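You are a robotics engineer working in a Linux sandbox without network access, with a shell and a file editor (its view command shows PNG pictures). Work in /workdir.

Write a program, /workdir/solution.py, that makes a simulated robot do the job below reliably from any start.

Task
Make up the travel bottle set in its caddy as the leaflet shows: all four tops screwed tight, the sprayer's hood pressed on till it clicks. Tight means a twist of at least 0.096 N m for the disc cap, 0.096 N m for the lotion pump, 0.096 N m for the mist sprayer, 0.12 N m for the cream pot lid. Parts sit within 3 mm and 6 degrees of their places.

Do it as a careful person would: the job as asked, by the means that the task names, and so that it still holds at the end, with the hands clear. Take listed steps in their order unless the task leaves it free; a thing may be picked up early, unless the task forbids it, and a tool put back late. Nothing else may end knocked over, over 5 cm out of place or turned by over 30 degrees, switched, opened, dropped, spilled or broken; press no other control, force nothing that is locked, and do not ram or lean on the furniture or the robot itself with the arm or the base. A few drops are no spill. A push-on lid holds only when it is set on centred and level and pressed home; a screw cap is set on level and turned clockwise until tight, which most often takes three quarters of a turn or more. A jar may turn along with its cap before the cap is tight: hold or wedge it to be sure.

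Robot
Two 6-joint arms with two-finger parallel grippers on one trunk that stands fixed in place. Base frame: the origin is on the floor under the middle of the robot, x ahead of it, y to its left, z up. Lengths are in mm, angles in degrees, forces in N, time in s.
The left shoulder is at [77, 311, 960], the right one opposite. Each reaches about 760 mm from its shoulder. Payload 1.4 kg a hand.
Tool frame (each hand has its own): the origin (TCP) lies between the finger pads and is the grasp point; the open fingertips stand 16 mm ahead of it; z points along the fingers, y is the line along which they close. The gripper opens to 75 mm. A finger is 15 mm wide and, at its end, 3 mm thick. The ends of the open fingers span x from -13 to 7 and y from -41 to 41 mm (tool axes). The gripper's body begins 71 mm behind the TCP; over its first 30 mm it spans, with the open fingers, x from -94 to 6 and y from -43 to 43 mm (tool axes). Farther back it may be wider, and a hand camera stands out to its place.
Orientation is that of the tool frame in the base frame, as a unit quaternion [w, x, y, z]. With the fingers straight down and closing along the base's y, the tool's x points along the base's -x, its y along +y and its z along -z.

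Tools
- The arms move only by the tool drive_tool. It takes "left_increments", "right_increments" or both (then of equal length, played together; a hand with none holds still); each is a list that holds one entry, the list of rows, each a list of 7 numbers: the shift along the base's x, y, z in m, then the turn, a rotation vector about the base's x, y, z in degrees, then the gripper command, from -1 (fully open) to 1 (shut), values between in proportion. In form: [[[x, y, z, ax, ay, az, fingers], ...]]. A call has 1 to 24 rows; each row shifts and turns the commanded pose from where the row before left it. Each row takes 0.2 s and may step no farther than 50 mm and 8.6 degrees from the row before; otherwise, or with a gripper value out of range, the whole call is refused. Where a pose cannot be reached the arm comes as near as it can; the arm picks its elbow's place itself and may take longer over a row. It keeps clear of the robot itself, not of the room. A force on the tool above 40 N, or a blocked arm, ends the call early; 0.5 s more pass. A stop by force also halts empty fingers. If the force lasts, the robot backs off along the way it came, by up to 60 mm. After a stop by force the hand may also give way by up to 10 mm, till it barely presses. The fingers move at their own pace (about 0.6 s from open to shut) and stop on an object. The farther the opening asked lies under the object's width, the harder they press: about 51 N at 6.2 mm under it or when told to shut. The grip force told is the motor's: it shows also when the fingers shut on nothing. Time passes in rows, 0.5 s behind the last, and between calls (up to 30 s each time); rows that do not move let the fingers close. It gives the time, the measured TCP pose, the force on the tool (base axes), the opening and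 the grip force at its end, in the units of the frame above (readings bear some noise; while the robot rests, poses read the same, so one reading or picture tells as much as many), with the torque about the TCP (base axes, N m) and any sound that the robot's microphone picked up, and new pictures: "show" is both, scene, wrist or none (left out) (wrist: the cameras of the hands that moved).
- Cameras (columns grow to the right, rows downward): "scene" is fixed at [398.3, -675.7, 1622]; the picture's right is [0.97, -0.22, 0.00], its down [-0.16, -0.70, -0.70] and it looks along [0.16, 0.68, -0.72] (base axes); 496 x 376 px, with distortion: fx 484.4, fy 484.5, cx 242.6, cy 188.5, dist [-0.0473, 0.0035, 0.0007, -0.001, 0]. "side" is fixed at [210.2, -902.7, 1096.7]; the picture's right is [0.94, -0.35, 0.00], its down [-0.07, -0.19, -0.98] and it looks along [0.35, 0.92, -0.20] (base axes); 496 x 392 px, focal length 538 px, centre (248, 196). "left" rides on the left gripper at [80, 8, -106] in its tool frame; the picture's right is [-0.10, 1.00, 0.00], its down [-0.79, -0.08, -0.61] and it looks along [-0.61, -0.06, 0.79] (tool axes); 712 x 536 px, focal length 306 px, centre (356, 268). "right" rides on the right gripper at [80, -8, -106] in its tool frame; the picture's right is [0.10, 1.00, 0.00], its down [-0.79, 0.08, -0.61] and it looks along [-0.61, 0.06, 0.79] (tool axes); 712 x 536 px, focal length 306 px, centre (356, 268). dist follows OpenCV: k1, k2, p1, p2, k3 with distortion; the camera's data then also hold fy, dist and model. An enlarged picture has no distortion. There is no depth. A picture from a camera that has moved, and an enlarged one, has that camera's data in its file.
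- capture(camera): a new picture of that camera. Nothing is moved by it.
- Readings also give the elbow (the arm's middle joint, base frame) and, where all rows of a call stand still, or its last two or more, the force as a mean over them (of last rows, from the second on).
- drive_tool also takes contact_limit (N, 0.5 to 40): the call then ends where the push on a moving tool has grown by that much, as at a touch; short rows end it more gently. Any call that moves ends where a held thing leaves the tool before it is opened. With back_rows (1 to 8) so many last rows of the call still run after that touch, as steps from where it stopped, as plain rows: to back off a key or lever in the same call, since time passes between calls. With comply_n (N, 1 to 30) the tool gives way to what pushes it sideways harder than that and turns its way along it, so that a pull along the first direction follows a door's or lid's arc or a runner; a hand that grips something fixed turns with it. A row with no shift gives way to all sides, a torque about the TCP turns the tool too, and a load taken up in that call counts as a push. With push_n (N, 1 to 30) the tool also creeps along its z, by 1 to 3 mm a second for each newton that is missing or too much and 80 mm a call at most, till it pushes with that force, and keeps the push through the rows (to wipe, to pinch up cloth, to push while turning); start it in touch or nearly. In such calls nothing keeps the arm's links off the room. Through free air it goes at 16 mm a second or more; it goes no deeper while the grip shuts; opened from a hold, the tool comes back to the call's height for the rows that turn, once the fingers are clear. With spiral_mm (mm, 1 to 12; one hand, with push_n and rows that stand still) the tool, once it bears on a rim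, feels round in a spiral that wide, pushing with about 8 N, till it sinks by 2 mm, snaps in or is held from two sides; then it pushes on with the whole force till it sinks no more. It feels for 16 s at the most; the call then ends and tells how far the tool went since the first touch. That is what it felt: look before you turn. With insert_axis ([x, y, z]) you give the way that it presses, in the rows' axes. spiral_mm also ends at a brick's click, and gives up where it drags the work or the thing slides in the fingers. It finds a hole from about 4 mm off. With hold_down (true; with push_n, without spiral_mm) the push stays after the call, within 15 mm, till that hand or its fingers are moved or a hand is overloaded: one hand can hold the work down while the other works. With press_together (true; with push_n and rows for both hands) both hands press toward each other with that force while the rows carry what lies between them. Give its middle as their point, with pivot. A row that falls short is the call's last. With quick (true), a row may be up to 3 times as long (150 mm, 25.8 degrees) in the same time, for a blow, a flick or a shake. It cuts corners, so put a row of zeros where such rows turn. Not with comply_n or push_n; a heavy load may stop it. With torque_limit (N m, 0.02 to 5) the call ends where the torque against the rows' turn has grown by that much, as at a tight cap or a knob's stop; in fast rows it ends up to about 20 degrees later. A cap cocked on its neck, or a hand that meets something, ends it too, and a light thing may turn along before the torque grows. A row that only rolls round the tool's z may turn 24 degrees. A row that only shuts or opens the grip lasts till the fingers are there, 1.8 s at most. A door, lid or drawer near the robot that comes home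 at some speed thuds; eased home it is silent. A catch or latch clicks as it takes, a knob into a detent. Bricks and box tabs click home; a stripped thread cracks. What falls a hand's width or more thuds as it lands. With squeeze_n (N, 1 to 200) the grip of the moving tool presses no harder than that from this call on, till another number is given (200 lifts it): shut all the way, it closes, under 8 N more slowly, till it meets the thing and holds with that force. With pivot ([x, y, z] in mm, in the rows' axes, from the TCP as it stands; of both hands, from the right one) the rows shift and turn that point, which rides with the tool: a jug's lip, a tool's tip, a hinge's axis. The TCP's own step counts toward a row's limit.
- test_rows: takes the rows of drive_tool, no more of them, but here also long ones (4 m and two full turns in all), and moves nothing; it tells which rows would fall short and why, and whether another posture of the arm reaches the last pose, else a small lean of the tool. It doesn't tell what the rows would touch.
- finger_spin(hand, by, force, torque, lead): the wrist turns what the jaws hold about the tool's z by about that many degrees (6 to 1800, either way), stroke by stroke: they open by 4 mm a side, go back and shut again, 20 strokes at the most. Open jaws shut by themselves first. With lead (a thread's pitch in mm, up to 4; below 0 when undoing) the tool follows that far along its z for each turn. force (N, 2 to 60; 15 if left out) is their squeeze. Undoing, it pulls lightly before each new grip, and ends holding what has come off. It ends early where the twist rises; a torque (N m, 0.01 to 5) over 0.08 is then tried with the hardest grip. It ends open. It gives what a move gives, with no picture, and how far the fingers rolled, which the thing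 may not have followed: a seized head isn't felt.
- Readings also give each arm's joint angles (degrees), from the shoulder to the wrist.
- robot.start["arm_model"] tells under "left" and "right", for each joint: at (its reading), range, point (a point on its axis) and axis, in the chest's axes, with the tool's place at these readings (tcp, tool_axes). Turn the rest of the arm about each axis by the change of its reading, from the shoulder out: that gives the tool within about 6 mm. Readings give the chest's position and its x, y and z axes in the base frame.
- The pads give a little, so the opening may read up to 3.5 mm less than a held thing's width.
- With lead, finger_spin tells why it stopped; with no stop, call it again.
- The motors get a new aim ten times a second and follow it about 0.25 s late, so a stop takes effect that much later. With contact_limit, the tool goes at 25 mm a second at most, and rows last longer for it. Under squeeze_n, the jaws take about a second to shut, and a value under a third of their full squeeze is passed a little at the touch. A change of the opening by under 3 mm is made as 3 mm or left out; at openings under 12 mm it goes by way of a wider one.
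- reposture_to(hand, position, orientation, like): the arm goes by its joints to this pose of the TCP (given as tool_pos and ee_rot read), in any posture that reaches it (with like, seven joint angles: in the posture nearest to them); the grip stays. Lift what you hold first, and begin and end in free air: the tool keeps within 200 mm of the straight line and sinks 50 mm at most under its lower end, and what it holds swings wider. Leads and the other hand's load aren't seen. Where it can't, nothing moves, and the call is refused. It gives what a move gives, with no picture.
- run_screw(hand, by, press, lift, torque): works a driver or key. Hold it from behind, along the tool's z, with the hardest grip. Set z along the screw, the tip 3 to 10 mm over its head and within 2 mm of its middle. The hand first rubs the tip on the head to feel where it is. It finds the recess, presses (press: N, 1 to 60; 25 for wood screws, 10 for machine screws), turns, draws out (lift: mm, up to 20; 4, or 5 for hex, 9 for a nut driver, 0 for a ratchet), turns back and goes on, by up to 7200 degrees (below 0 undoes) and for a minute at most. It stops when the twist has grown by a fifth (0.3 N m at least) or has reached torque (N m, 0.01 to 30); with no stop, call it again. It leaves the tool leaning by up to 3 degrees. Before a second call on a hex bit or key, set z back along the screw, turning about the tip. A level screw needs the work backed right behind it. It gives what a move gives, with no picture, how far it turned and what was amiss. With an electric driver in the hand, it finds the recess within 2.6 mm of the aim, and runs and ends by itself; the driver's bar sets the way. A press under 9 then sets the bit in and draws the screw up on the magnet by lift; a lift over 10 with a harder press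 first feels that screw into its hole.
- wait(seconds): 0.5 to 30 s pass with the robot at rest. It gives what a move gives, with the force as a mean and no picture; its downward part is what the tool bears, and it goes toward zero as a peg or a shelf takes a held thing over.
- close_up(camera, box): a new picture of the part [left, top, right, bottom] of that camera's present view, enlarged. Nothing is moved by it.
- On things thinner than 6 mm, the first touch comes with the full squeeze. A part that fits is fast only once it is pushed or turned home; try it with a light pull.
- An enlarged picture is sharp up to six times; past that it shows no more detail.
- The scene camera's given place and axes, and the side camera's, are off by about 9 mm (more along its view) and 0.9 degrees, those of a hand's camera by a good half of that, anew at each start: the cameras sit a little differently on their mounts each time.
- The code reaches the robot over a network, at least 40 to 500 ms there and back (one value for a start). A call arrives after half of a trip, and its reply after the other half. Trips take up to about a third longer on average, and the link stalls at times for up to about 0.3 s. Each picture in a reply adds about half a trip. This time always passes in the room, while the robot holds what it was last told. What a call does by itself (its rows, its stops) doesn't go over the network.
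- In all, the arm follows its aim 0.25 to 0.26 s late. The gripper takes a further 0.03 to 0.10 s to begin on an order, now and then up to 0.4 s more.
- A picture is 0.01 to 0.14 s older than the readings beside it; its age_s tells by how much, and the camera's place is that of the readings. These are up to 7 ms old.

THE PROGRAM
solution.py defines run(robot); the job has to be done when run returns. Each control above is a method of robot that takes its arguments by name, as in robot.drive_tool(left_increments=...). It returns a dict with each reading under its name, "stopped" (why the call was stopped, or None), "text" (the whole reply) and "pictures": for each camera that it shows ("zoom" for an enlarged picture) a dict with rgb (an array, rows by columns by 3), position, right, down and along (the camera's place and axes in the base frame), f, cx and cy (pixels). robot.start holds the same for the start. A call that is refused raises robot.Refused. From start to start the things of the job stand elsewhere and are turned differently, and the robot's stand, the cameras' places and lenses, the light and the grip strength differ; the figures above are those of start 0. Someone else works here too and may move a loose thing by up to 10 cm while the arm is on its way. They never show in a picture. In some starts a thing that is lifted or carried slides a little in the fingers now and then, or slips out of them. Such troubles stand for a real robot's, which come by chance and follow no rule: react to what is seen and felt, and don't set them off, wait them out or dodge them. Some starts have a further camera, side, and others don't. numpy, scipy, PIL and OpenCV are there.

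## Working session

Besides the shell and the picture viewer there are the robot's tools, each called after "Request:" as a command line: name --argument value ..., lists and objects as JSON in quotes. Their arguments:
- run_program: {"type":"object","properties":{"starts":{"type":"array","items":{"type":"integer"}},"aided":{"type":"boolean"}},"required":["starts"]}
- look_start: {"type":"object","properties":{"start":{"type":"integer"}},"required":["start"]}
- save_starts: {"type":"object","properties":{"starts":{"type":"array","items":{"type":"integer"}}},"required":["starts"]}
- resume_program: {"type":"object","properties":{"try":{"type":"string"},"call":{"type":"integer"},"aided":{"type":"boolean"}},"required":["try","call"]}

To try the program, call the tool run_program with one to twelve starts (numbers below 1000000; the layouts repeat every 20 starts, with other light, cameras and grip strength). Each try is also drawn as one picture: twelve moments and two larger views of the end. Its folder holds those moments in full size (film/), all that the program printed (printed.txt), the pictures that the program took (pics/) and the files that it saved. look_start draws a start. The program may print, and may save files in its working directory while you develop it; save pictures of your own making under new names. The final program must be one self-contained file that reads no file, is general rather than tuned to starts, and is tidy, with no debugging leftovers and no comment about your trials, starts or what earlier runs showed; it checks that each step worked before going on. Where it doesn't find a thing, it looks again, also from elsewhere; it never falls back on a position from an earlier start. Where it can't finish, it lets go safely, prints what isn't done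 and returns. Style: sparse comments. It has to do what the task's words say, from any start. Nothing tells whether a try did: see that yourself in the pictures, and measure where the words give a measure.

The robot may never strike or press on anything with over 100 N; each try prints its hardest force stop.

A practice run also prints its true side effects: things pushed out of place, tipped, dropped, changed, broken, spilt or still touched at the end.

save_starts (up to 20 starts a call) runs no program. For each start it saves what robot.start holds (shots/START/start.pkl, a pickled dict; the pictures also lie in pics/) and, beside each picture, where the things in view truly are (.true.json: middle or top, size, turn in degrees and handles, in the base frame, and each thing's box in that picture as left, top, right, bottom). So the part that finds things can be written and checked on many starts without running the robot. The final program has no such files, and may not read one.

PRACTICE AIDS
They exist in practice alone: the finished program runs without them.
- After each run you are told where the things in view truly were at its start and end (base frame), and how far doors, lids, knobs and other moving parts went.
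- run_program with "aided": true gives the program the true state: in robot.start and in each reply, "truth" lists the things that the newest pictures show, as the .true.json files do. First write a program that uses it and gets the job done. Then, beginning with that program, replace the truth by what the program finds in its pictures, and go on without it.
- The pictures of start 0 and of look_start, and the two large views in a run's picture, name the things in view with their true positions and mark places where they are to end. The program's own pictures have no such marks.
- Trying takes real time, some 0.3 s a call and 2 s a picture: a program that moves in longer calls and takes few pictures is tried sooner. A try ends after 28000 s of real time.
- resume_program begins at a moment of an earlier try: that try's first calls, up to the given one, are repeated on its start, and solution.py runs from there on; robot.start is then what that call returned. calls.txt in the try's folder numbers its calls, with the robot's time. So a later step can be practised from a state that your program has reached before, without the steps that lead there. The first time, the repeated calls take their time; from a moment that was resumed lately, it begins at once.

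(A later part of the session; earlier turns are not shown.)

View /workdir/runs/032_start116/film.png

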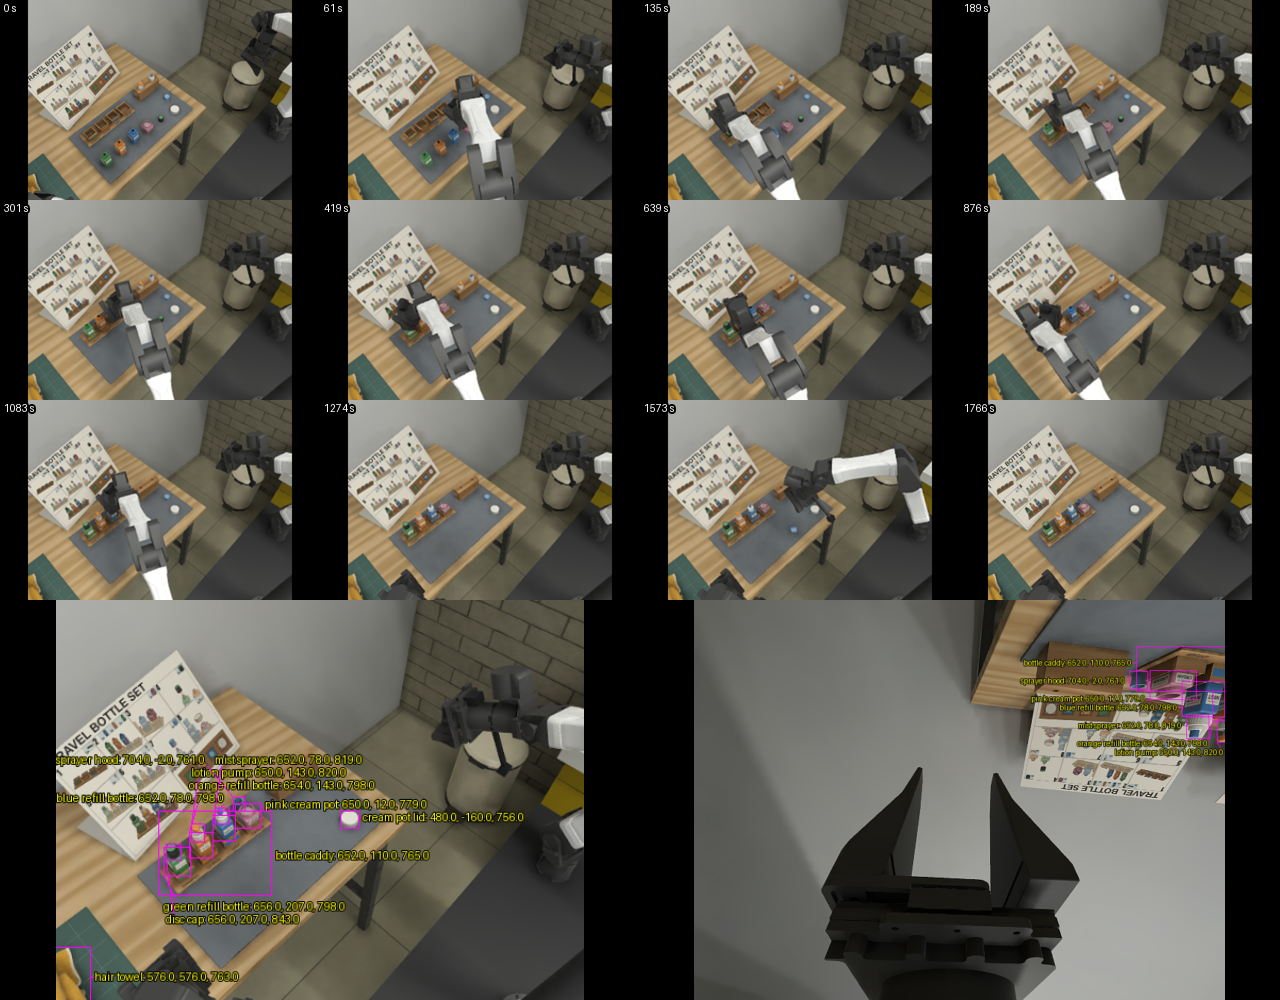

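```bash
cd /workdir && n=$(grep -n "^#977" runs/032_start116/log.txt | head -1 | cut -d: -f1); tail -n +$((n)) runs/032_start116/log.txt | cut -c1-260 | grep -v "^#9[89][0-9].*look\|^#10[0-9][0-9].*look" | head -40; grep -l "left the tool" runs/0*/log.txt; grep -h -B0 "left the tool; the commanded pose is now the measured one {" runs/02[1-9]*/log.txt runs/03[12]*/log.txt | cut -c1-150
```

```text
#977 t=1675 look left innov [ 0.56 -0.43 -0.25  0.02  0.11 -0.01] all 0.84 board:0.97/61 hood:0.50/94[-0.5  1.   0.  -0.   0.   0. ] 1.6s
      hood est-true [ 0.3  2.4 -0.3] lean 0.0/90 yaw -2/155.0 [743.0, 779.0]
  #981 drive_tool stopped: stopped in row 1 (left hand): the held thing left the tool; the commanded pose is now the measured one {'stopped in row 1 (left hand)': 'the held thing left the tool; the commanded pose is now the measured one'}
      closed hood 25.3 [ 0.53 -0.88  1.88 -0.6  -0.33  0.15]
      hood est-true [-9.9  0.6 -2.7] lean 1.2/93 yaw -2/117.0 [763.0, 790.0]
      hold hood 0.7 0 match 0.26 -> 0.61 0 [ 1.76  0.18  5.96  0.   -0.09  0.01]
      hold hood 6 0 match 0.26 -> 0.62 -0.15 [ 1.62  0.19  6.24 -0.05 -1.84  0.07]
      hold hood 6 18 match 0.26 -> 0.64 -0.15 [-0.33  0.33  4.43 -0.18 12.54 -0.04]
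      hold hood 6 -18 match 0.26 -> 0.61 -0.15 [  1.73  -0.08   6.28  -0.12 -13.96   0.08]
      taken hood [ 1.76  0.18  5.96  0.   -0.09  0.01]
      caddy est-true [ 0.4  2.  -0.2] lean 0.1/0 yaw -2/-92.0 [748.0, 782.0]
      blue est-true [0.2 2.1 0.3] lean 0.1/0 yaw -4/-95.0 [754.0, 843.0]
      hood est-true [-8.9  1.8  4.1] lean 0.2/91 yaw -2/125.0 [875.0, 902.0]
      sprayer est-true [ 0.2  2.1 -0.3] lean 0.0/0 yaw 32/-43.0 [771.0, 868.0]
      hold hood 0.7 0 match 0.62 -> 0.58 0 [ 0.54  0.1  -0.16  0.02  0.12  0.02]
      hold hood 6 0 match 0.62 -> 0.65 -0.15 [ 2.38 -0.26 -0.99 -0.28 -9.53 -0.24]
      hold hood 6 18 match 0.62 -> 0.60 -0.15 [-1.35  0.39 -1.67  0.36 12.53  0.19]
      hold hood 6 -18 match 0.62 -> 0.65 -0.15 [  1.91  -0.31  -0.09  -0.52 -12.88  -0.29]
      caddy est-true [ 0.2  1.9 -0.2] lean 0.1/0 yaw -2/-92.0 [748.0, 782.0]
      blue est-true [0.2 1.9 0.3] lean 0.1/0 yaw -4/-94.0 [754.0, 843.0]
      hood est-true [-10.1   2.1   3.6] lean 0.2/91 yaw -4/132.0 [866.0, 893.0]
      sprayer est-true [ 0.2  1.8 -0.3] lean 0.1/0 yaw 32/-43.0 [771.0, 868.0]
      hold hood 0.7 0 match 0.42 -> 0.53 0 [ 0.77 -0.05 -0.65 -0.01 -0.02 -0.01]
      hold hood 6 0 match 0.42 -> 0.64 -0.15 [ 2.74 -0.54 -0.96 -0.36 -9.18 -0.4 ]
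      hold hood 6 18 match 0.42 -> 0.61 -0.15 [ 1.91 -0.18 -1.49 -0.51 -6.7  -0.05]
      hold hood 6 -18 match 0.42 -> 0.63 -0.15 [ 2.5  -0.43 -0.98 -0.55 -8.75 -0.25]
      sink 21.7 aim 17.2 [ 2.36 -0.19  0.   -0.21 -0.8   0.35] 0
      sink 20.4 aim 21.7 [ 0.88 -0.23  0.    0.08 -0.07 -0.17] 2
      sink 20.4 aim 20.4 [ 0.3  -0.24  0.    0.11 -0.05 -0.01] 3.5
   landed hood 22.3 0
      caddy est-true [ 0.1  2.1 -0.2] lean 0.1/0 yaw -2/-92.0 [748.0, 782.0]
      blue est-true [-0.7  1.8  0.3] lean 0.1/0 yaw -3/-93.0 [754.0, 843.0]
      hood est-true [-9.9  1.8  3.3] lean 0.2/91 yaw -4/123.0 [872.0, 899.0]
      sprayer est-true [-0.8  1.7 -0.3] lean 0.1/0 yaw 33/-42.0 [771.0, 868.0]
      hold hood 0.7 0 match 0.46 -> 0.58 0 [-0.25  0.07 -2.91  0.01  0.13  0.01]
      hold hood 6 0 match 0.46 -> 0.62 0.02 [-0.44  0.12 -3.15  0.22  1.59  0.02]
      hold hood 6 18 match 0.46 -> 0.71 0.02 [-1.62 -0.13 -1.55 -0.89 12.6   0.32]
      hold hood 6 -18 match 0.46 -> 0.70 0.02 [  1.65  -0.46   0.05  -0.45 -13.05  -0.48]
SLID hood [-1.62 -0.13 -1.55 -0.89 12.6   0.32]
      caddy est-true [-0.4  0.9 -0.2] lean 0.1/0 yaw -2/-92.0 [748.0, 782.0]
runs/021_start0/log.txt
runs/025_start48/log.txt
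runs/030_start71/log.txt
runs/030_start81/log.txt
runs/030_start82/log.txt
runs/030_start83/log.txt
runs/030_start84/log.txt
runs/030_start85/log.txt
runs/030_start86/log.txt
runs/030_start87/log.txt
runs/032_start102/log.txt
runs/032_start116/log.txt
  #181 drive_tool stopped: stopped in row 4 (left hand): the held thing left the tool; the commanded pose is now the measured one {'stopped in row 4 (
--
  #183 drive_tool stopped: stopped in row 4 (left hand): the held thing left the tool; the commanded pose is now the measured one {'stopped in row 4 (
--
  #153 drive_tool stopped: stopped in row 6 (left hand): the held thing left the tool; the commanded pose is now the measured one {'stopped in row 6 (
--
  #853 drive_tool stopped: stopped in row 11 (left hand): the held thing left the tool; the commanded pose is now the measured one {'heard': 'thud', '
--
  #981 drive_tool stopped: stopped in row 1 (left hand): the held thing left the tool; the commanded pose is now the measured one {'stopped in row 1 (
```

```bash
cd /workdir && cat src/b_models.py src/e_scene.py
```

```text
# ---------------------------------------------------------------- the things; each stands on its origin

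# Against the board: log red/green, log blue/green, log brightness; spread of hue and of brightness.
COLOURS = {
    'grey': (0.0, 0.0, -0.05, 0.035, 0.18), 'table': (0.21, -0.35, 0.3, 0.05, 0.25),
    'wood': (0.32, -0.47, -0.3, 0.06, 0.4), 'green': (-0.42, -0.47, -0.2, 0.07, 0.4),
    'orange': (0.5, -0.76, -0.1, 0.07, 0.4), 'blue': (-0.45, 0.31, -0.15, 0.06, 0.4),
    'pink': (0.42, 0.09, 0.0, 0.06, 0.4), 'sky': (-0.2, 0.14, 0.1, 0.04, 0.35),
    'white': (0.05, -0.1, 0.42, 0.04, 0.3), 'black': (0.0, -0.02, -1.15, 0.06, 0.3),
    'finger': (0.07, -0.13, -0.9, 0.07, 0.3),
}
WHITE = np.array([-0.04, -0.01, 4.5])  # the board's usual tones
BOARD = (150.0, 260.0, 8.0)
BLOCK_HEIGHT = 65.4
CADDY_FLOOR = 6.0
POCKETS = {'green': (96.0, 22.9, 33.8), 'orange': (32.0, 22.9, 33.8), 'blue': (-32.0, 22.9, 33.8),
           'pot': (-98.0, 26.9, 25.8)}
TUBE, TUBED = 60.0, ('pump', 'sprayer')


def square(x, y, half, z):
    return [(x + i * half, y + j * half, z) for i, j in ((-1, -1), (1, -1), (1, 1), (-1, 1))]


def board_shape():
    s = Shape(6.0)
    s.block((-BOARD[0], -BOARD[1], -BOARD[2]), (BOARD[0], BOARD[1], 0), 'grey', 3.85)
    return s.finish(25)


def block_shape():
    s = Shape(3.5)
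    s.block((-19.9, -67.4, 0), (19.9, 67.4, BLOCK_HEIGHT), 'wood')
    return s.finish(10)


def caddy_shape():
    s = Shape(3.0)
    s.block((-40, -135, 0), (40, 135, CADDY_FLOOR), 'wood', 1.5)
    for name, (y, half, top) in POCKETS.items():
        s.loop(square(0, y, half, top))
        s.loop(square(0, y, half - 3.2, top), weight=0.5)
        for low, high in zip(square(0, y, half, CADDY_FLOOR), square(0, y, half, top)):
            s.line(low, high)
        outer, inner = square(0, y, half, CADDY_FLOOR), square(0, y, half - 4, CADDY_FLOOR)
        for k in range(4):
            foot = np.array([outer[k - 1], outer[k], inner[k - 1], inner[k]])
            s.solids.append(Solid(np.vstack([foot, foot + (top - CADDY_FLOOR) * UP]), 'wood'))
        if name != 'pot':
            s.label((-half - 0.12, y, 19.2), (-1, 0, 0), 20, 6, name)
    return s.finish(9)


def flask_shape(colour, half, shoulder, neck, lip, bore, top, label):
    s = Shape()
    s.block((-half, -half, 0), (half, half, shoulder), colour, 4.3)
    s.drum(neck, shoulder + 1, top - 2, colour)
    s.drum(lip, shoulder, top, colour, outline=False)
    s.ring(lip, top, weight=0.5)
    s.ring(bore, top)
    for facing in np.array([(1, 0, 0), (-1, 0, 0), (0, 1, 0), (0, -1, 0)]):
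        s.label(facing * (half + 0.12) + UP * label[0], facing, *label[1:], 'white')
    return s.finish(6)


def bottle_shape(colour):
    return flask_shape(colour, 17.1, 74.5, 8.9, 8.2, 6.4, 88.8, (51.8, 12.6, 9.2))


def pot_shape():
    return flask_shape('pink', 21.05, 39.9, 17.2, 16.5, 15.0, 50.9, (28.7, 15.1, 7.6))


def cup_shape(colour, r, top, rounding):
    s = Shape()
    s.drum(r, 0, top, colour, rounding)
    s.ring(r, 0)
    return s


def lid_shape():
    s = cup_shape('white', 21.15, 16.4, 1.2)
    s.crease(20.1, 16.4)
    return s.finish(5)


def hood_shape():
    s = cup_shape('sky', 13.0, 23.5, 0)
    s.drum(13.0, 23.5, 25.4, 'sky', 1.6, outline=False)
    s.ring(11.5, 25.3, facing=UP, cosine=0.2)  # seen flatly, the glossy top looks like what is behind it
    s.crease(11.5, 25.3)
    return s.finish(3.5)


def disc_shape():
    s = cup_shape('black', 12.8, 15, 0)
    s.drum(12.3, 15, 24, 'black', 2.5)
    s.drum(9.5, 24, 24.4, 'green', outline=False)
    s.crease(9.5, 24.4)
    return s.finish(3.5)


def collar_shape():
    s = cup_shape('white', 13.05, 16.6, 1.4)
    for side in (1.6, -1.6):
        s.line((0, 0, -TUBE + 3), (0, 0, -1), radius=side)
        s.points(*s.circle(0, 1.2 - TUBE)[:2], 0.75 * side, -UP, 0.6, 2)
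    return s


def pump_shape():
    s = collar_shape()
    s.drum(3.9, 16.6, 27.8, 'white')
    s.drum(8.47, 27.8, 36.2, 'orange', 1.4)
    s.ring(8.47, 27.8)
    s.block((-20, -3, 30), (-7, 3, 36), 'orange', 1.2)
    return s.finish(3.0)


def sprayer_shape():
    s = collar_shape()
    s.drum(9.5, 16.6, 24.3, 'white', 2.0)
    s.drum(5.87, 24.3, 36.2, 'blue', 1.2)
    s.ring(5.87, 24.3)
    return s.finish(3.0)


# ---------------------------------------------------------------- the hand, in the tool's frame

@cache
def hand_solids(opening):
    """Fingers and body, as far as the hand's own camera sees them."""
    tip = [(x, y, 15.5) for x in (6.5, -7) for y in (-0.3, 2.2)]
    knee = [(x, y, -11) for x in (6.5, -31) for y in (0, 6.5)]
    root = [(x, y, z) for x, z in ((6.5, -54), (6.5, -63), (-72, -54), (-90, -63)) for y in (2.5, 25)]
    fingers = [Solid((np.array(part) + (0, opening / 2, 0)) * (1, side, 1), 'finger')
               for side in (1, -1) for part in (tip + knee, knee + root)]
    return fingers + [Solid(grid((-94, 7), (-47, 47), (-60, -100)), 'finger')]


@cache
def hand_points(opening, camera):
    """Points all over the hand, for keeping it clear of things."""
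    fingers, body = hand_solids(opening)[:4], hand_solids(opening)[4]
    wrist = Solid(grid((-85, -5), (-40, 40), (-100, -200)), 'finger')
    eye = Solid(camera + grid((-12, 16), (-13, 13), (-16, 12)), 'finger')
    ends = camera + grid((-8, 8), (-10, 10), (-25, -8)), grid((-5,), (-10, 10), (-150, -115))
    stalk = Solid(np.vstack(ends), 'finger')
    spacings = zip(fingers + [body, wrist, eye, stalk], (4, 8, 4, 8, 12, 25, 8, 15))
    return np.vstack([part for solid, spacing in spacings for part in (solid.skin(spacing)[0], solid.corners)])


def finger_shape(opening):
    s = Shape(2.0)
    lines = [((6, 2, 14), (6, 6.15, -9.4), 2), ((6.4, 7.4, -14.5), (6.4, 20.57, -46), 2),
             ((6, 0.3, 15.3), (6, 1.5, 15.3), 0.15), ((-10.05, -0.59, 13), (-49.1, 1.63, -30.75), 4)]
    for side in (1, -1):
        for a, b, step in lines if opening > 30 else lines[:3]:
            s.line(*(np.array([a, b]) + (0, opening * 0.5085, 0)) * (1, side, 1), step=step)
    return s


# ---------------------------------------------------------------- finding things

FAIR_MATCH = 0.55


class Scene:
    """The robot and what it knows of the things."""

    def __init__(self, robot):
        self.robot = robot
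        self.left, self.right = self.arms = Arm(robot, 'left'), Arm(robot, 'right')
        self.things = [
            Thing('board', board_shape(), 180), Thing('caddy', caddy_shape(), 360), Thing('block', block_shape(), 180),
            *(Thing(colour, bottle_shape(colour), 90) for colour in ('green', 'orange', 'blue')),
            Thing('pot', pot_shape(), 90), Thing('disc', disc_shape()),
            Thing('lid', lid_shape()), Thing('hood', hood_shape()),
            Thing('sprayer', sprayer_shape()), Thing('pump', pump_shape(), 360)]
        self.named = {t.name: t for t in self.things}
        self.board, self.caddy, self.block = self.things[:3]

    def look(self, arm, *things):
        """Takes a picture and fits the scene to it. The things named may have shifted a little."""
        for thing in self.things:
            if thing.rest is not None:
                thing.local = thing.rest
        before, doubt = [thing.local for thing in self.things], arm.terms_cov.copy()
        for attempt in range(3):
            view = View(arm, arm.picture(pause=attempt > 0), self.things)
            expected, astray = arm.T, attempt == 2
            if astray:
                arm.loosen(1.0, 6)
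            view.balance()
            spread = np.sqrt(np.diag(arm.covariance()))
            if spread[:3].max() > 1.3 or spread[3:].max() > 0.35:
                view.aim(3 if spread[:3].max() > 10 or astray else 1)
                view.balance()
            covariance = view.fit(expected, things)
            for thing in things:
                if thing.support > 40 and thing.match < 0.7:
                    fitted, least = view.state(), max(thing.match + 0.1, 0.68)
                    view.snap(thing)
                    other = view.fit(expected, things)
                    if thing.match > least:
                        covariance = other
                    else:
                        view.restore(fitted)
            if view.match() >= FAIR_MATCH + 0.1 * astray:
                for thing, local in zip(self.things, before):
                    if thing.match < 0.5:
                        thing.local = local
                arm.learn(covariance)
                return view
            say('      poor look %.2f' % view.match())
            if not astray:
                ratings = view.state()[1]
            view.restore((expected, [(local, *rating[1:]) for local, rating in zip(before, ratings)]))
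        arm.terms_cov = doubt
        return view

    def find_board(self):
        """Finds the grey board on the wooden table in the overhead picture. Gives whether it was found."""
        picture = Picture(self.robot.capture(camera='scene')['pictures']['scene'])
        hue = cv2.GaussianBlur(picture.tones[..., :2], (0, 0), 1.5) - WHITE[:2]
        grey = np.exp(-(hue ** 2).sum(2) / 0.04) - np.exp(-((hue - (0.27, -0.45)) ** 2).sum(2) / 0.08)

        def score(draws, out):
            nudges = np.c_[draws[:, :3], 0 * draws[:, :2], draws[:, 3]]
            total = 0
            for side in (-1, 1):
                pixels = picture.project(picture.given, scatter(rim(side * out, 30), np.zeros(3), nudges))[0]
                total = total - side * (grey[picture.index(pixels)] * picture.inside(pixels)).mean(1) / 2
            return total
        places = grid(range(380, 780, 20), range(-400, 401, 20), range(660, 860, 40), range(-40, 41, 5))
        best = places[np.concatenate([score(part, 20) for part in np.array_split(places, 20)]).argmax()]
        best = best + seek(lambda d: score(best + d, 12) + score(best + d, 5), (15, 15, 25, 3))[0]
        say('board', best, score(best[None], 10))
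        if score(best[None], 10)[0] < 0.35:
            return False
        self.board.put(upright(best[:3], best[3]), None, FIXED)
        return True

    def ground(self, places):
        """The height of the board, or of the table beside it, under the places."""
        on = (np.abs(apply(inv(self.board.T), places)[..., :2]) < BOARD[:2]).all(-1)
        return self.board.place[2] - BOARD[2] * ~on

    def search(self, views, thing):
        """Searches the views for the thing, standing anywhere. Gives whether it was found."""
        if thing.name in TUBED:
            places = apply(self.block.T, grid((0,), range(-60, 61, 2), (BLOCK_HEIGHT,)))
        else:
            step = 10 if thing in (self.caddy, self.block) else 6
            places = apply(self.board.T, grid(range(-190, 191, step), range(-330, 331, step), (0,)))
            places[:, 2] = self.ground(places)
        for other in self.things[3:]:
            if other is not thing and other.known:
                places = places[np.linalg.norm(places - other.place, axis=1) > 20]
        reach = {'caddy': 60, 'block': 60, 'pump': 0}.get(thing.name, thing.period / 2)
        yaws = yaw_of(self.board.T) + (np.arange(-reach, reach, 10 if reach == 60 else 30) if reach else np.zeros(1))
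        rates, best = [view.evidence(thing, 200) for view in views], (-1, None)
        for yaw in yaws:
            turns = np.tile(rot(UP * yaw), (len(places), 1, 1))
            gain = sum(rate(places, turns)[0] for rate in rates)
            if gain.max() > best[0]:
                best = gain.max(), upright(places[gain.argmax()], yaw)
        say('   search', thing.name, '%.2f' % best[0], best[1] is None or apply(inv(self.board.T), best[1][:3, 3]) + (575, 25, 0))
        if best[0] < 0.4:
            return False
        thing.put(best[1], *((self.block, STANDING, TUBE) if thing.name in TUBED else ()))
        clearest = views[np.argmax([rate(best[1][None, :3, 3], best[1][None, :3, :3])[0][0] for rate in rates])]
        clearest.snap(thing, 2.5)
        return True

    def find_nozzle(self, views, reach=180):
        """Turns the pump about its axis to where it suits the views best."""
        pump = self.named['pump']
        T, rates, scores = pump.T, [view.evidence(pump, 2000) for view in views], []
        for yaw in range(-reach, reach, 6):
            pump.move(T @ upright((0, 0, 0), yaw))
            score = sum(rate(pump.place[None], pump.T[None, :3, :3])[0, 0] for rate in rates) - abs(yaw) / reach / 10
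            for view in views:
                P, tangents, _, _ = view.edges([pump])
                if len(P):
                    score += view.edge_merit(P, tangents, pump.place)(np.zeros((1, 6)))[0] * len(P) / 20
            scores.append((score, pump.T))
        pump.move(max(scores, key=first)[1])

    def find_mount(self, arm):
        """Finds where the camera sits on the hand, from the outline of the fingers. Gives whether they were seen."""
        eye = Eye(arm.name, arm.mount, 6, 0.35)
        for opening in (75, 0):
            arm.fingers(opening)
            picture, expected = Picture(self.robot.capture(camera=arm.name)['pictures'][arm.name]), eye.T
            if opening:
                P = grid((6,), range(-75, 76, 2), range(-45, 40, 2))
                hand = [(np.eye(4), solid) for solid in hand_solids(opening)]
                inside, near = (hidden(eye.T[:3, 3], P, hand, margin) for margin in (-0.1, -9))
                P, sides = P[near], np.where(inside[near], 1 / inside.sum(), -1 / (near & ~inside).sum())
                dark = -np.clip(picture.tones[..., 2], 3.9, 4.6)

                def score(shifts):
                    return dark[picture.index(picture.project(eye.T, P - shifts[:, None])[0])] @ sides
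                eye.T = shifted(eye.T, seek(score, (7, 7, 7))[0])
            fingers = Thing('fingers', finger_shape(opening))
            fingers.put(np.eye(4), None, FIXED)
            eye.learn(View(eye, picture, [fingers]).fit(expected, [fingers], (7, 5, 4, 3, 2, 2)))
            say('fingers', arm.name, opening, '%.2f' % fingers.match, eye.T[:3, 3])
            if fingers.match < 0.7:
                return False
        arm.mount = eye.T
        return True
```

```bash
cd /workdir && cat src/c_vision.py
```

```text
# ---------------------------------------------------------------- pictures

class Picture:
    """A pinhole picture. Its camera's pose is kept apart, since that is what gets fitted."""

    def __init__(self, data):
        self.rgb, self.f, self.centre = data['rgb'], data['f'], np.array([data['cx'], data['cy']])
        if data.get('dist') is not None and np.any(data['dist']):
            K = np.array([[data['f'], 0, data['cx']], [0, data.get('fy', data['f']), data['cy']], [0, 0, 1]])
            square_pixels = K.copy()
            square_pixels[1, 1] = self.f
            self.rgb = cv2.undistort(self.rgb, K, np.array(data['dist'], float), None, square_pixels)
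        U, _, V = np.linalg.svd(np.c_[data['right'], data['down'], data['along']])
        self.given = pose(data['position'], U @ V)
        self.size = np.array(self.rgb.shape[1::-1])
        self.smooth = cv2.GaussianBlur(self.rgb.astype('f4'), (0, 0), 0.7)
        logs = np.log(cv2.GaussianBlur(self.smooth, (0, 0), 0.8) + 4)
        self.tones = np.dstack([logs[..., 0] - logs[..., 1], logs[..., 2] - logs[..., 1], logs.mean(2)])
        self.white, self.likeness, self.likeliest = None, None, None

    def project(self, camera, points):
        local = (points - camera[:3, 3]) @ camera[:3, :3]
        depth = np.maximum(local[..., 2:], 1.0)
        return self.centre + self.f * local[..., :2] / depth, local[..., 2]

    def inside(self, pixels, margin=0):
        return ((pixels > margin) & (pixels < self.size - 1 - margin)).all(-1)

    def index(self, pixels):
        whole = np.clip(pixels, 0, self.size - 1).astype(int)
        return whole[..., 1], whole[..., 0]

    def colours(self):
        """The log likelihood of each colour at each pixel, and that of the likeliest."""
        if self.likeness is None:
            red, blue, bright = cv2.split(self.tones - self.white.astype('f4'))
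            self.likeness, self.likeliest = np.empty((len(COLOURS), *red.shape), 'f2'), np.full_like(red, -99)
            for layer, (r, b, level, hue_spread, spread) in zip(self.likeness, COLOURS.values()):
                strength = np.clip((red * r + blue * b) / (r * r + b * b + 1e-6), 0.8, 1.35)
                d2 = ((red - strength * r) ** 2 + (blue - strength * b) ** 2) / hue_spread ** 2
                d2 += ((bright - level) / spread) ** 2
                layer[:] = likeness = -2.5 * np.log1p(d2 / 4) - 0.5 * float(np.log(hue_spread * spread / 0.01))
                self.likeliest = np.maximum(self.likeliest, likeness)
        return self.likeness, self.likeliest

    def edge_strength(self):
        """The picture's structure tensor, with strong and faint edges brought near each other."""
        gx, gy = (cv2.Sobel(self.smooth, -1, *order, scale=0.125) for order in ((1, 0), (0, 1)))
        tensor = np.dstack([(gx * gx).sum(2), (gx * gy).sum(2), (gy * gy).sum(2)])
        return cv2.GaussianBlur(tensor / (tensor[..., :1] + tensor[..., 2:] + 60), (0, 0), 1.0)

    def nearest_edges(self, camera, points, tangents, reach):
        """For each point: the likeliest edge across it, the direction across, and how far to trust it."""
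        pixels = self.project(camera, points)[0]
        along = unit(self.project(camera, points + 0.1 * tangents)[0] - pixels)
        across = np.c_[-along[:, 1], along[:, 0]]
        s = np.arange(-reach - 1.5, reach + 1.51, 0.5)
        profile = 0
        for shift in (-1.5, 0, 1.5):
            q = (pixels[:, None] + s[None, :, None] * across[:, None] + shift * along[:, None] - 0.5).astype('f4')
            profile = profile + cv2.remap(self.smooth, q[..., 0], q[..., 1], cv2.INTER_LINEAR,
                                          borderMode=cv2.BORDER_REPLICATE) / 3
        slope, s = np.linalg.norm(profile[:, 2:] - profile[:, :-2], axis=2), s[1:-1]
        middle = slope[:, 1:-1]
        peaks = (middle > slope[:, :-2]) & (middle >= slope[:, 2:]) & (middle > 3)
        merit = np.where(peaks, middle / (middle + 15) * np.exp(-(s[1:-1] / reach) ** 2), 0)
        rows, best = np.arange(len(points)), merit.argmax(1) + 1
        a, b, c = (slope[rows, best + k] for k in (-1, 0, 1))
        found = merit.max(1) > 0
        offset = np.where(found, s[best] + 0.25 * (a - c) / np.minimum(a - 2 * b + c, -1e-6), 0)
        return pixels + offset[:, None] * across, across, np.where(found, b / (b + 10), 0)


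def outline(eye, shape, T):
    """The shape's edge points as seen from the eye: places, tangents and weights."""
    E, R = shape.edges, T[:3, :3]
    P, tangents, facing, radius = apply(T, E[:, :3]), E[:, 3:6] @ R.T, E[:, 7:10] @ R.T, E[:, 6]
    view = eye - P
    square_on = view - (view * tangents).sum(1)[:, None] * tangents
    k = np.minimum(np.abs(radius) / np.maximum(np.linalg.norm(square_on, axis=1), 1e-6), 1)[:, None]
    out = np.sign(radius)[:, None] * unit(np.cross(tangents, square_on)) * np.sqrt(1 - k ** 2) + unit(square_on) * k
    seen = np.where(radius != 0, (out * facing).sum(1), (unit(view) * facing).sum(1)) >= E[:, 10]
    return (P + np.abs(radius)[:, None] * out)[seen], tangents[seen], E[seen, 11]


def seek(score, spread, rounds=9, tries=400, seed=0):
    """The nudge with the best score, by a shrinking cloud of random ones, and that score."""
    rng, spread = np.random.default_rng(seed), np.array(spread, float)
    mean, root, best = np.zeros(len(spread)), np.diag(spread), np.zeros(len(spread))
    for _ in range(rounds):
        cloud = np.vstack([best, mean, mean + rng.standard_normal((tries, len(root))) @ root])
        scores = score(cloud)
        elite = cloud[np.argsort(-scores)[:tries // 12]]
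        best, mean = elite[0], elite.mean(0)
        root = np.vstack([(elite - mean) * 1.15 / np.sqrt(len(elite)), np.diag(spread) * 0.01])
    return best, scores.max()


def scatter(points, origin, nudges):
    """The points under each of the nudges about the origin."""
    return (points - origin) @ rot(nudges[:, 3:]).transpose(0, 2, 1) + (origin + nudges[:, :3])[:, None]


# ---------------------------------------------------------------- the scene

# How far a thing may shift and turn, in the axes of what it rides on.
FIXED = (0.01,) * 6
STANDING = (2, 2, 0.02, 0.02, 0.02, 3)
SEATED = (0.6, 0.6, 0.1, 0.1, 0.1, 2)
THREADED = (0.2, 0.2, 1, 0.1, 0.1, 5)
PERCHED = (0.4, 0.4, 1.5, 1, 1, 1)
GRIPPED = (0.4, 0.15, 0.4, 0.2, 0.5, 0.2)
SHIFTED = (1.5, 0.3, 3, 0.3, 0.7, 0.3)
SLIPPED = (1.5, 0.4, 5, 1, 6, 1)


class Thing:
    """A rigid thing. It rides on its parent, a thing or an arm, give or take its slack.

    Its depth is how far it is sunk into its parent. The last picture showed as many of its edge
    points as its support says, and its match is the share of them that lay on an edge.
    """

    def __init__(self, name, shape, period=0):
        self.name, self.shape, self.period = name, shape, period
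        self.local, self.parent, self.slack, self.rest = None, None, STANDING, None
        self.match, self.support, self.depth, self.done = 0.0, 0, 0.0, False

    @property
    def T(self):
        return self.parent.T @ self.local if self.parent else self.local

    @property
    def place(self):
        return self.T[:3, 3]

    def put(self, T, parent=None, slack=STANDING, depth=0.0):
        self.parent, self.slack, self.rest, self.depth = parent, slack, None, depth
        self.move(T)

    def seat(self, parent, local, slack):
        """Puts it where it has to be on its parent; each fit begins from there."""
        self.parent, self.slack, self.rest, self.local = parent, slack, local, local

    def lose(self):
        self.local, self.parent, self.rest, self.done = None, None, None, False

    @property
    def known(self):
        return all(t.local is not None for t in self.line() if isinstance(t, Thing))

    def move(self, T):
        self.local = inv(self.parent.T) @ T if self.parent else T

    def stray(self, point=(0, 0, 0)):
        """The nudge, at a point of the thing, that has taken it from where it has to be."""
        return np.zeros(6) if self.rest is None else gap(self.T @ pose(point), self.parent.T @ self.rest @ pose(point))

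    def freedom(self):
        """Its slack, as one nudge in each row. In a hand it shifts ahead, across and up, and turns about the pads."""
        axes = self.parent.T[:3, :3].T if self.parent else np.eye(3)
        rows = np.kron(np.eye(2), axes)
        if isinstance(self.parent, Arm):
            axes = np.array([np.cross(axes[1], self.T[:3, 2]), axes[1], self.T[:3, 2]])
            rows = np.kron(np.eye(2), axes)
            rows[3:, :3] = np.radians(np.cross(axes, self.place - self.parent.T[:3, 3]))
        return np.array(self.slack)[:, None] * rows

    def line(self):
        """This thing and all that it rides on."""
        if isinstance(self.parent, Thing):
            return [self] + self.parent.line()
        return [self, self.parent] if self.parent else [self]

    def solids(self):
        T = self.T
        return [(T, solid) for solid in self.shape.solids]


class Eye:
    """A camera that stands still."""

    def __init__(self, name, T, shift, turn):
        self.name, self.T, self.spread = name, T, np.diag(np.square([shift] * 3 + [turn] * 3, dtype=float))
        self.white, self.masks = WHITE, []

    @property
    def camera(self):
        return self.T

    def covariance(self):
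        return self.spread

    def learn(self, covariance):
        self.spread = covariance + np.diag(np.square([0.3] * 3 + [0.03] * 3))

    def solids(self):
        return self.masks


def rim(out, step=12):
    """Points round the board, so far outside its edge."""
    x, y = BOARD[0] + out, BOARD[1] + out
    along_x, along_y = np.arange(-BOARD[0] + 20, BOARD[0] - 19, step), np.arange(-BOARD[1] + 20, BOARD[1] - 19, step)
    z = (-BOARD[2] if out > 0 else 0,)
    return np.vstack([grid((-x, x), along_y, z), grid(along_x, (-y, y), z)])


class View:
    """A picture by an eye (an arm or a still camera) of the things known so far."""

    def __init__(self, eye, picture, things):
        self.eye, self.picture, self.all = eye, picture, things
        self.tensor, self.picture.white = None, eye.white

    def freeze(self):
        """Keeps the view usable after its arm has moved on."""
        eye = Eye(self.eye.name, self.eye.camera, 1, 0.2)
        eye.white, eye.masks = self.eye.white, self.eye.solids() + (self.eye.held.solids() if self.eye.held else [])
        self.eye, self.all = eye, [t for t in self.all if not isinstance(t.parent, Arm)]
        return self

    @property
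    def things(self):
        return [t for t in self.all if t.known]

    def edges(self, things, bare_only=False):
        """The edge points of the things that nothing hides, and whose they are."""
        eye = self.eye.camera[:3, 3]
        parts = [outline(eye, t.shape, t.T) for t in things]
        P, tangents, weights = (np.concatenate([part[k] for part in parts]) for k in range(3))
        owner = np.repeat(np.arange(len(things)), [len(part[0]) for part in parts])
        pixels, depth = self.picture.project(self.eye.camera, P)
        keep = np.flatnonzero(self.picture.inside(pixels, 4) & (depth > 30))
        keep = keep[~hidden(eye, P[keep], self.eye.solids(), -1.2)]
        keep = keep[~hidden(eye, P[keep], [s for t in self.things for s in t.solids()])]
        if bare_only:
            keep = keep[(owner[keep] > 0) | self.bare(P[keep])]
        return P[keep], tangents[keep], weights[keep], owner[keep]

    def bare(self, points):
        """Whether the board shows just inside these points of its edge; things not yet found may hide it."""
        T, bare = self.all[0].T, True
        for margin in (8, 14):
            limit = np.array([BOARD[0] - margin, BOARD[1] - margin, 0])
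            inner = np.clip(apply(inv(T), points), -limit, limit)
            tones = self.picture.tones[self.picture.index(self.picture.project(self.eye.camera, apply(T, inner))[0])]
            bare &= np.abs(tones[:, :2] - self.picture.white[:2]).sum(1) < 0.3
        return bare

    def paint(self, without=()):
        """The colour (-1: unknown) and the depth that each pixel should have."""
        camera, picture = self.eye.camera, self.picture
        colour = np.full(picture.size[::-1], -1, 'i4')
        depth = np.full(picture.size[::-1], 1e4, 'f4')
        board = self.all[0]
        table = Solid(grid((-BOARD[0] - 35, BOARD[0] + 35), (-BOARD[1] - 35, BOARD[1] + 35), (-9, -8)), 'table')
        solids = [s for t in self.things[1:] if not any(w in t.line() for w in without) for s in t.solids()]
        solids += self.eye.solids()
        ranges = [1e4 if s.radius > 100 else norm(apply(T, s.middle) - camera[:3, 3]) for T, s in solids]
        order = [(1e4, (board.T, table)), (1e4, board.solids()[0])] + sorted(zip(ranges, solids), key=lambda r: -r[0])
        for far, (T, solid) in order:
            P = apply(T, solid.corners)
            if (picture.project(camera, P)[1] < 20).any():
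                P = np.vstack([(P[:, None] * t + P[None] * (1 - t)).reshape(-1, 3) for t in np.linspace(0, 0.5, 10)])
            pixels, z = picture.project(camera, P)
            if (z >= 20).sum() > 3:
                hull = cv2.convexHull(pixels[z >= 20].astype('i4'))
                cv2.fillConvexPoly(colour, hull, list(COLOURS).index(solid.colour))
                cv2.fillConvexPoly(depth, hull, 0.0 if solid.colour == 'finger' else far)
        return colour, depth

    def balance(self):
        """Takes the board's grey as the white point, where enough of it shows."""
        tones = self.picture.tones[self.paint()[0] == 0]
        tones = tones[np.abs(tones[:, :2] - self.eye.white[:2]).sum(1) < 0.3]
        if len(tones) > 1500:
            self.eye.white = np.median(tones, 0)
        self.picture.white, self.picture.likeness = self.eye.white, None

    def evidence(self, thing, most=400):
        """A function that rates poses (places, turns) of the thing by how well they explain the colours.

        It gives the sum over the spots in view, and the sum that a perfect match would give.
        """
        camera, picture, shape = self.eye.camera, self.picture, thing.shape
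        colour, depth = self.paint([thing])
        likeness, likeliest = picture.colours()
        ground = np.take_along_axis(likeness, np.maximum(colour, 0)[None], 0)[0].astype('f4')
        ground = np.where(colour < 0, np.maximum(likeliest - 1.5, -4), np.maximum(ground, -4.5))
        ground = np.maximum(ground, likeness[list(COLOURS).index('grey')].astype('f4') - 1)
        every = 1 + len(shape.spots) // most
        spots, normals, colours = shape.spots[::every], shape.normals[::every], shape.colours[::every]
        worth = np.where(colours == list(COLOURS).index('white'), 0.3, 1.0)

        def rate(places, turns):
            sums = []
            for k in range(0, len(places), 200):
                R = turns[k:k + 200].transpose(0, 2, 1)
                P = spots @ R + places[k:k + 200, None]
                pixels, z = picture.project(camera, P)
                rays = camera[:3, 3] - P
                far = np.linalg.norm(rays, axis=2)
                v, u = picture.index(pixels)
                area = np.maximum((normals @ R * rays).sum(2) / far, 0) * worth
                area *= picture.inside(pixels) & (z > 30) & (far < depth[v, u] + 10)
                gain = np.clip((likeness[colours, v, u] - ground[v, u]) / 2.5, -1, 1)
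                sums.append(np.c_[(area * gain).sum(1), area.sum(1)])
            return np.vstack(sums).T / (worth.sum() / 4)
        return rate

    def share(self, thing):
        """How much of the thing is in view where it is taken to be, and how well that part matches in colour."""
        gain, most = self.evidence(thing)(thing.place[None], thing.T[None, :3, :3])[:, 0]
        return most, gain / max(most, 1e-3)

    def edge_merit(self, points, tangents, origin):
        """A function that rates nudges of the points by the edges under them."""
        camera, picture = self.eye.camera, self.picture
        if self.tensor is None:
            self.tensor = picture.edge_strength()
        along = unit(picture.project(camera, points + tangents)[0] - picture.project(camera, points)[0])
        a, b = -along[:, 1], along[:, 0]
        pattern = np.c_[a * a - b * b / 2, 3 * a * b, b * b - a * a / 2]

        def rate(nudges):
            v, u = picture.index(picture.project(camera, scatter(points, origin, nudges))[0])
            return (self.tensor[v, u] * pattern).sum(2).mean(1)
        return rate

    def aim(self, goes=1):
        """Moves the eye, within its doubt, to where colours and edges suit the scene best."""
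        eye, picture, board = self.eye, self.picture, self.all[0]
        still = [t for t in self.things if eye not in t.line()]
        P, colours = [apply(board.T, rim(out)) for out in (-20, -5, 5, 20)], [0, 0, 1, 1]
        colours = [np.full(len(points), colour) for points, colour in zip(P, colours)]
        P += [apply(t.T, t.shape.spots[::3]) for t in still[1:]]
        P, colours = np.vstack(P), np.concatenate(colours + [t.shape.colours[::3] for t in still[1:]])
        shown = ~hidden(eye.camera[:3, 3], P, [s for t in self.things[1:] for s in t.solids()])
        P, colours = P[shown], colours[shown]
        suits = np.subtract(*picture.colours())
        for layer in suits:
            layer[:] = np.clip(layer / 2.5, -1, 0) + 0.5
        suits[1] -= 2 * np.clip(suits[0] - suits[1], 0, 1)  # things may hide the board, but no grey lies beside it
        suits[:, self.paint()[1] == 0] = 0
        points, tangents, _, _ = self.edges(still)
        every = 1 + len(points) // 400
        edges = self.edge_merit(points[::every], tangents[::every], eye.T[:3, 3]) if len(points) > 20 else None
        root = np.linalg.cholesky(eye.covariance()).T

        def score(draws):
            pixels, z = picture.project(eye.camera, scatter(P, eye.T[:3, 3], -draws @ root))
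            colour = (suits[(colours, *picture.index(pixels))] * (picture.inside(pixels) & (z > 30))).mean(1)
            return 2 * colour + (edges(-draws @ root) if edges else 0) - 0.003 * (draws ** 2).sum(1)
        d = -max((seek(score, [1.3] * 6, 14, 700, seed) for seed in range(goes)), key=lambda found: found[1])[0] @ root
        eye.T = inv(shifted(turn_about(eye.T[:3, 3], d[3:]), d[:3])) @ eye.T

    def best_near(self, thing, T, reach):
        """The pose near T, within so many times the thing's slack, that colours and edges suit best: (score, pose)."""
        thing.move(T)
        root, origin = reach * thing.freedom(), T[:3, 3]
        P, tangents, _, _ = self.edges([t for t in self.things if thing in t.line()])
        if len(P) < 12:
            return -9, T
        every = 1 + len(P) // 300
        colours, edges = self.evidence(thing), self.edge_merit(P[::every], tangents[::every], origin)

        def score(draws):
            nudges = draws @ root
            gain = colours(origin + nudges[:, :3], rot(nudges[:, 3:]) @ T[:3, :3])[0]
            return gain + edges(nudges) - 0.01 * (draws ** 2).sum(1)
        draw, merit = seek(score, np.ones(6))
        return merit, nudged(T, draw @ root)

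    def snap(self, thing, reach=2.0):
        """Moves the thing to where it suits best. A square one that stands free may be turned any way."""
        T, yaws = thing.T, (0, 22, 45, -22) if thing.period == 90 and thing.parent is None else (0,)
        thing.move(max((self.best_near(thing, T @ upright((0, 0, 0), yaw), reach) for yaw in yaws), key=first)[1])

    def fit(self, expected, loose, reaches=(5, 3.5, 2.5, 2, 1.5)):
        """Fits the eye, expected at the given pose, and all things to the edges; gives the eye's covariance.

        Things that were left alone keep closer to their last places than the loose ones.
        """
        things, eye, picture = self.things, self.eye, self.picture
        nodes = [eye] + things
        rides = np.array([[node in t.line() for node in nodes] for t in things], float)
        rides[:, 0] -= 1
        roots = [t.freedom() * (1 if t in loose or t.rest is not None else 0.25) for t in things]
        prior = block_diag(*map(np.linalg.inv, [eye.covariance()] + [root.T @ root for root in roots]))
        total = np.concatenate([gap(eye.T, expected)] + [t.stray() for t in things])
        for thing in things:
            thing.support, thing.match = 0, 0.0
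        for reach in reaches:
            P, tangents, weights, owner = self.edges(things, bare_only=len(things) < len(self.all))
            if not len(P):
                return eye.covariance()
            camera, origins = eye.camera, np.array([node.T[:3, 3] for node in nodes])
            pixels, depth = picture.project(camera, P)
            target, across, trust = picture.nearest_edges(camera, P, tangents, reach)
            depthwise = -(across * (pixels - picture.centre)).sum(1) / picture.f
            slope = (np.c_[across, depthwise] * (picture.f / depth)[:, None]) @ camera[:3, :3].T
            lever = np.radians(np.cross(P[:, None] - origins, slope[:, None]))
            J = (np.concatenate([slope[:, None] + 0 * lever, lever], 2) * rides[owner][:, :, None]).reshape(len(P), -1)
            miss, step = ((pixels - target) * across).sum(1), np.zeros(len(prior))
            trust *= weights / (0.6 + (0.25 * picture.f / depth) ** 2) * (1.5 / reach) ** 2
            for _ in range(4):
                w = trust / (1 + ((miss + J @ step) * 3.5 / reach) ** 2)
                H = prior + J.T @ (J * w[:, None])
                step = -np.linalg.solve(H, J.T @ (w * miss) + prior @ total)
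            total += step
            poses = [nudged(t.T, step[6 * k + 6:6 * k + 12]) for k, t in enumerate(things)]
            for thing, local in zip(things, [inv(t.parent.T) @ T if t.parent else T for t, T in zip(things, poses)]):
                thing.local = local
            eye.T = nudged(eye.T, step[:6])
        close = (np.abs(miss + J @ step) < 0.65 * reach) & (trust > 0)
        for k, thing in enumerate(things):
            thing.support = int((owner == k).sum())
            thing.match = close[owner == k].sum() / max(thing.support, 1)
        return np.linalg.inv(H)[:6, :6]

    def match(self):
        """How well the last fit suited all that the eye does not carry."""
        still = [t for t in self.things if self.eye not in t.line()]
        return (sum(t.match * t.support for t in still) + 14) / (sum(t.support for t in still) + 20)

    def state(self):
        return self.eye.T, [(t.local, t.match, t.support) for t in self.all]

    def restore(self, state):
        self.eye.T = state[0]
        for thing, was in zip(self.all, state[1]):
            thing.local, thing.match, thing.support = was
```

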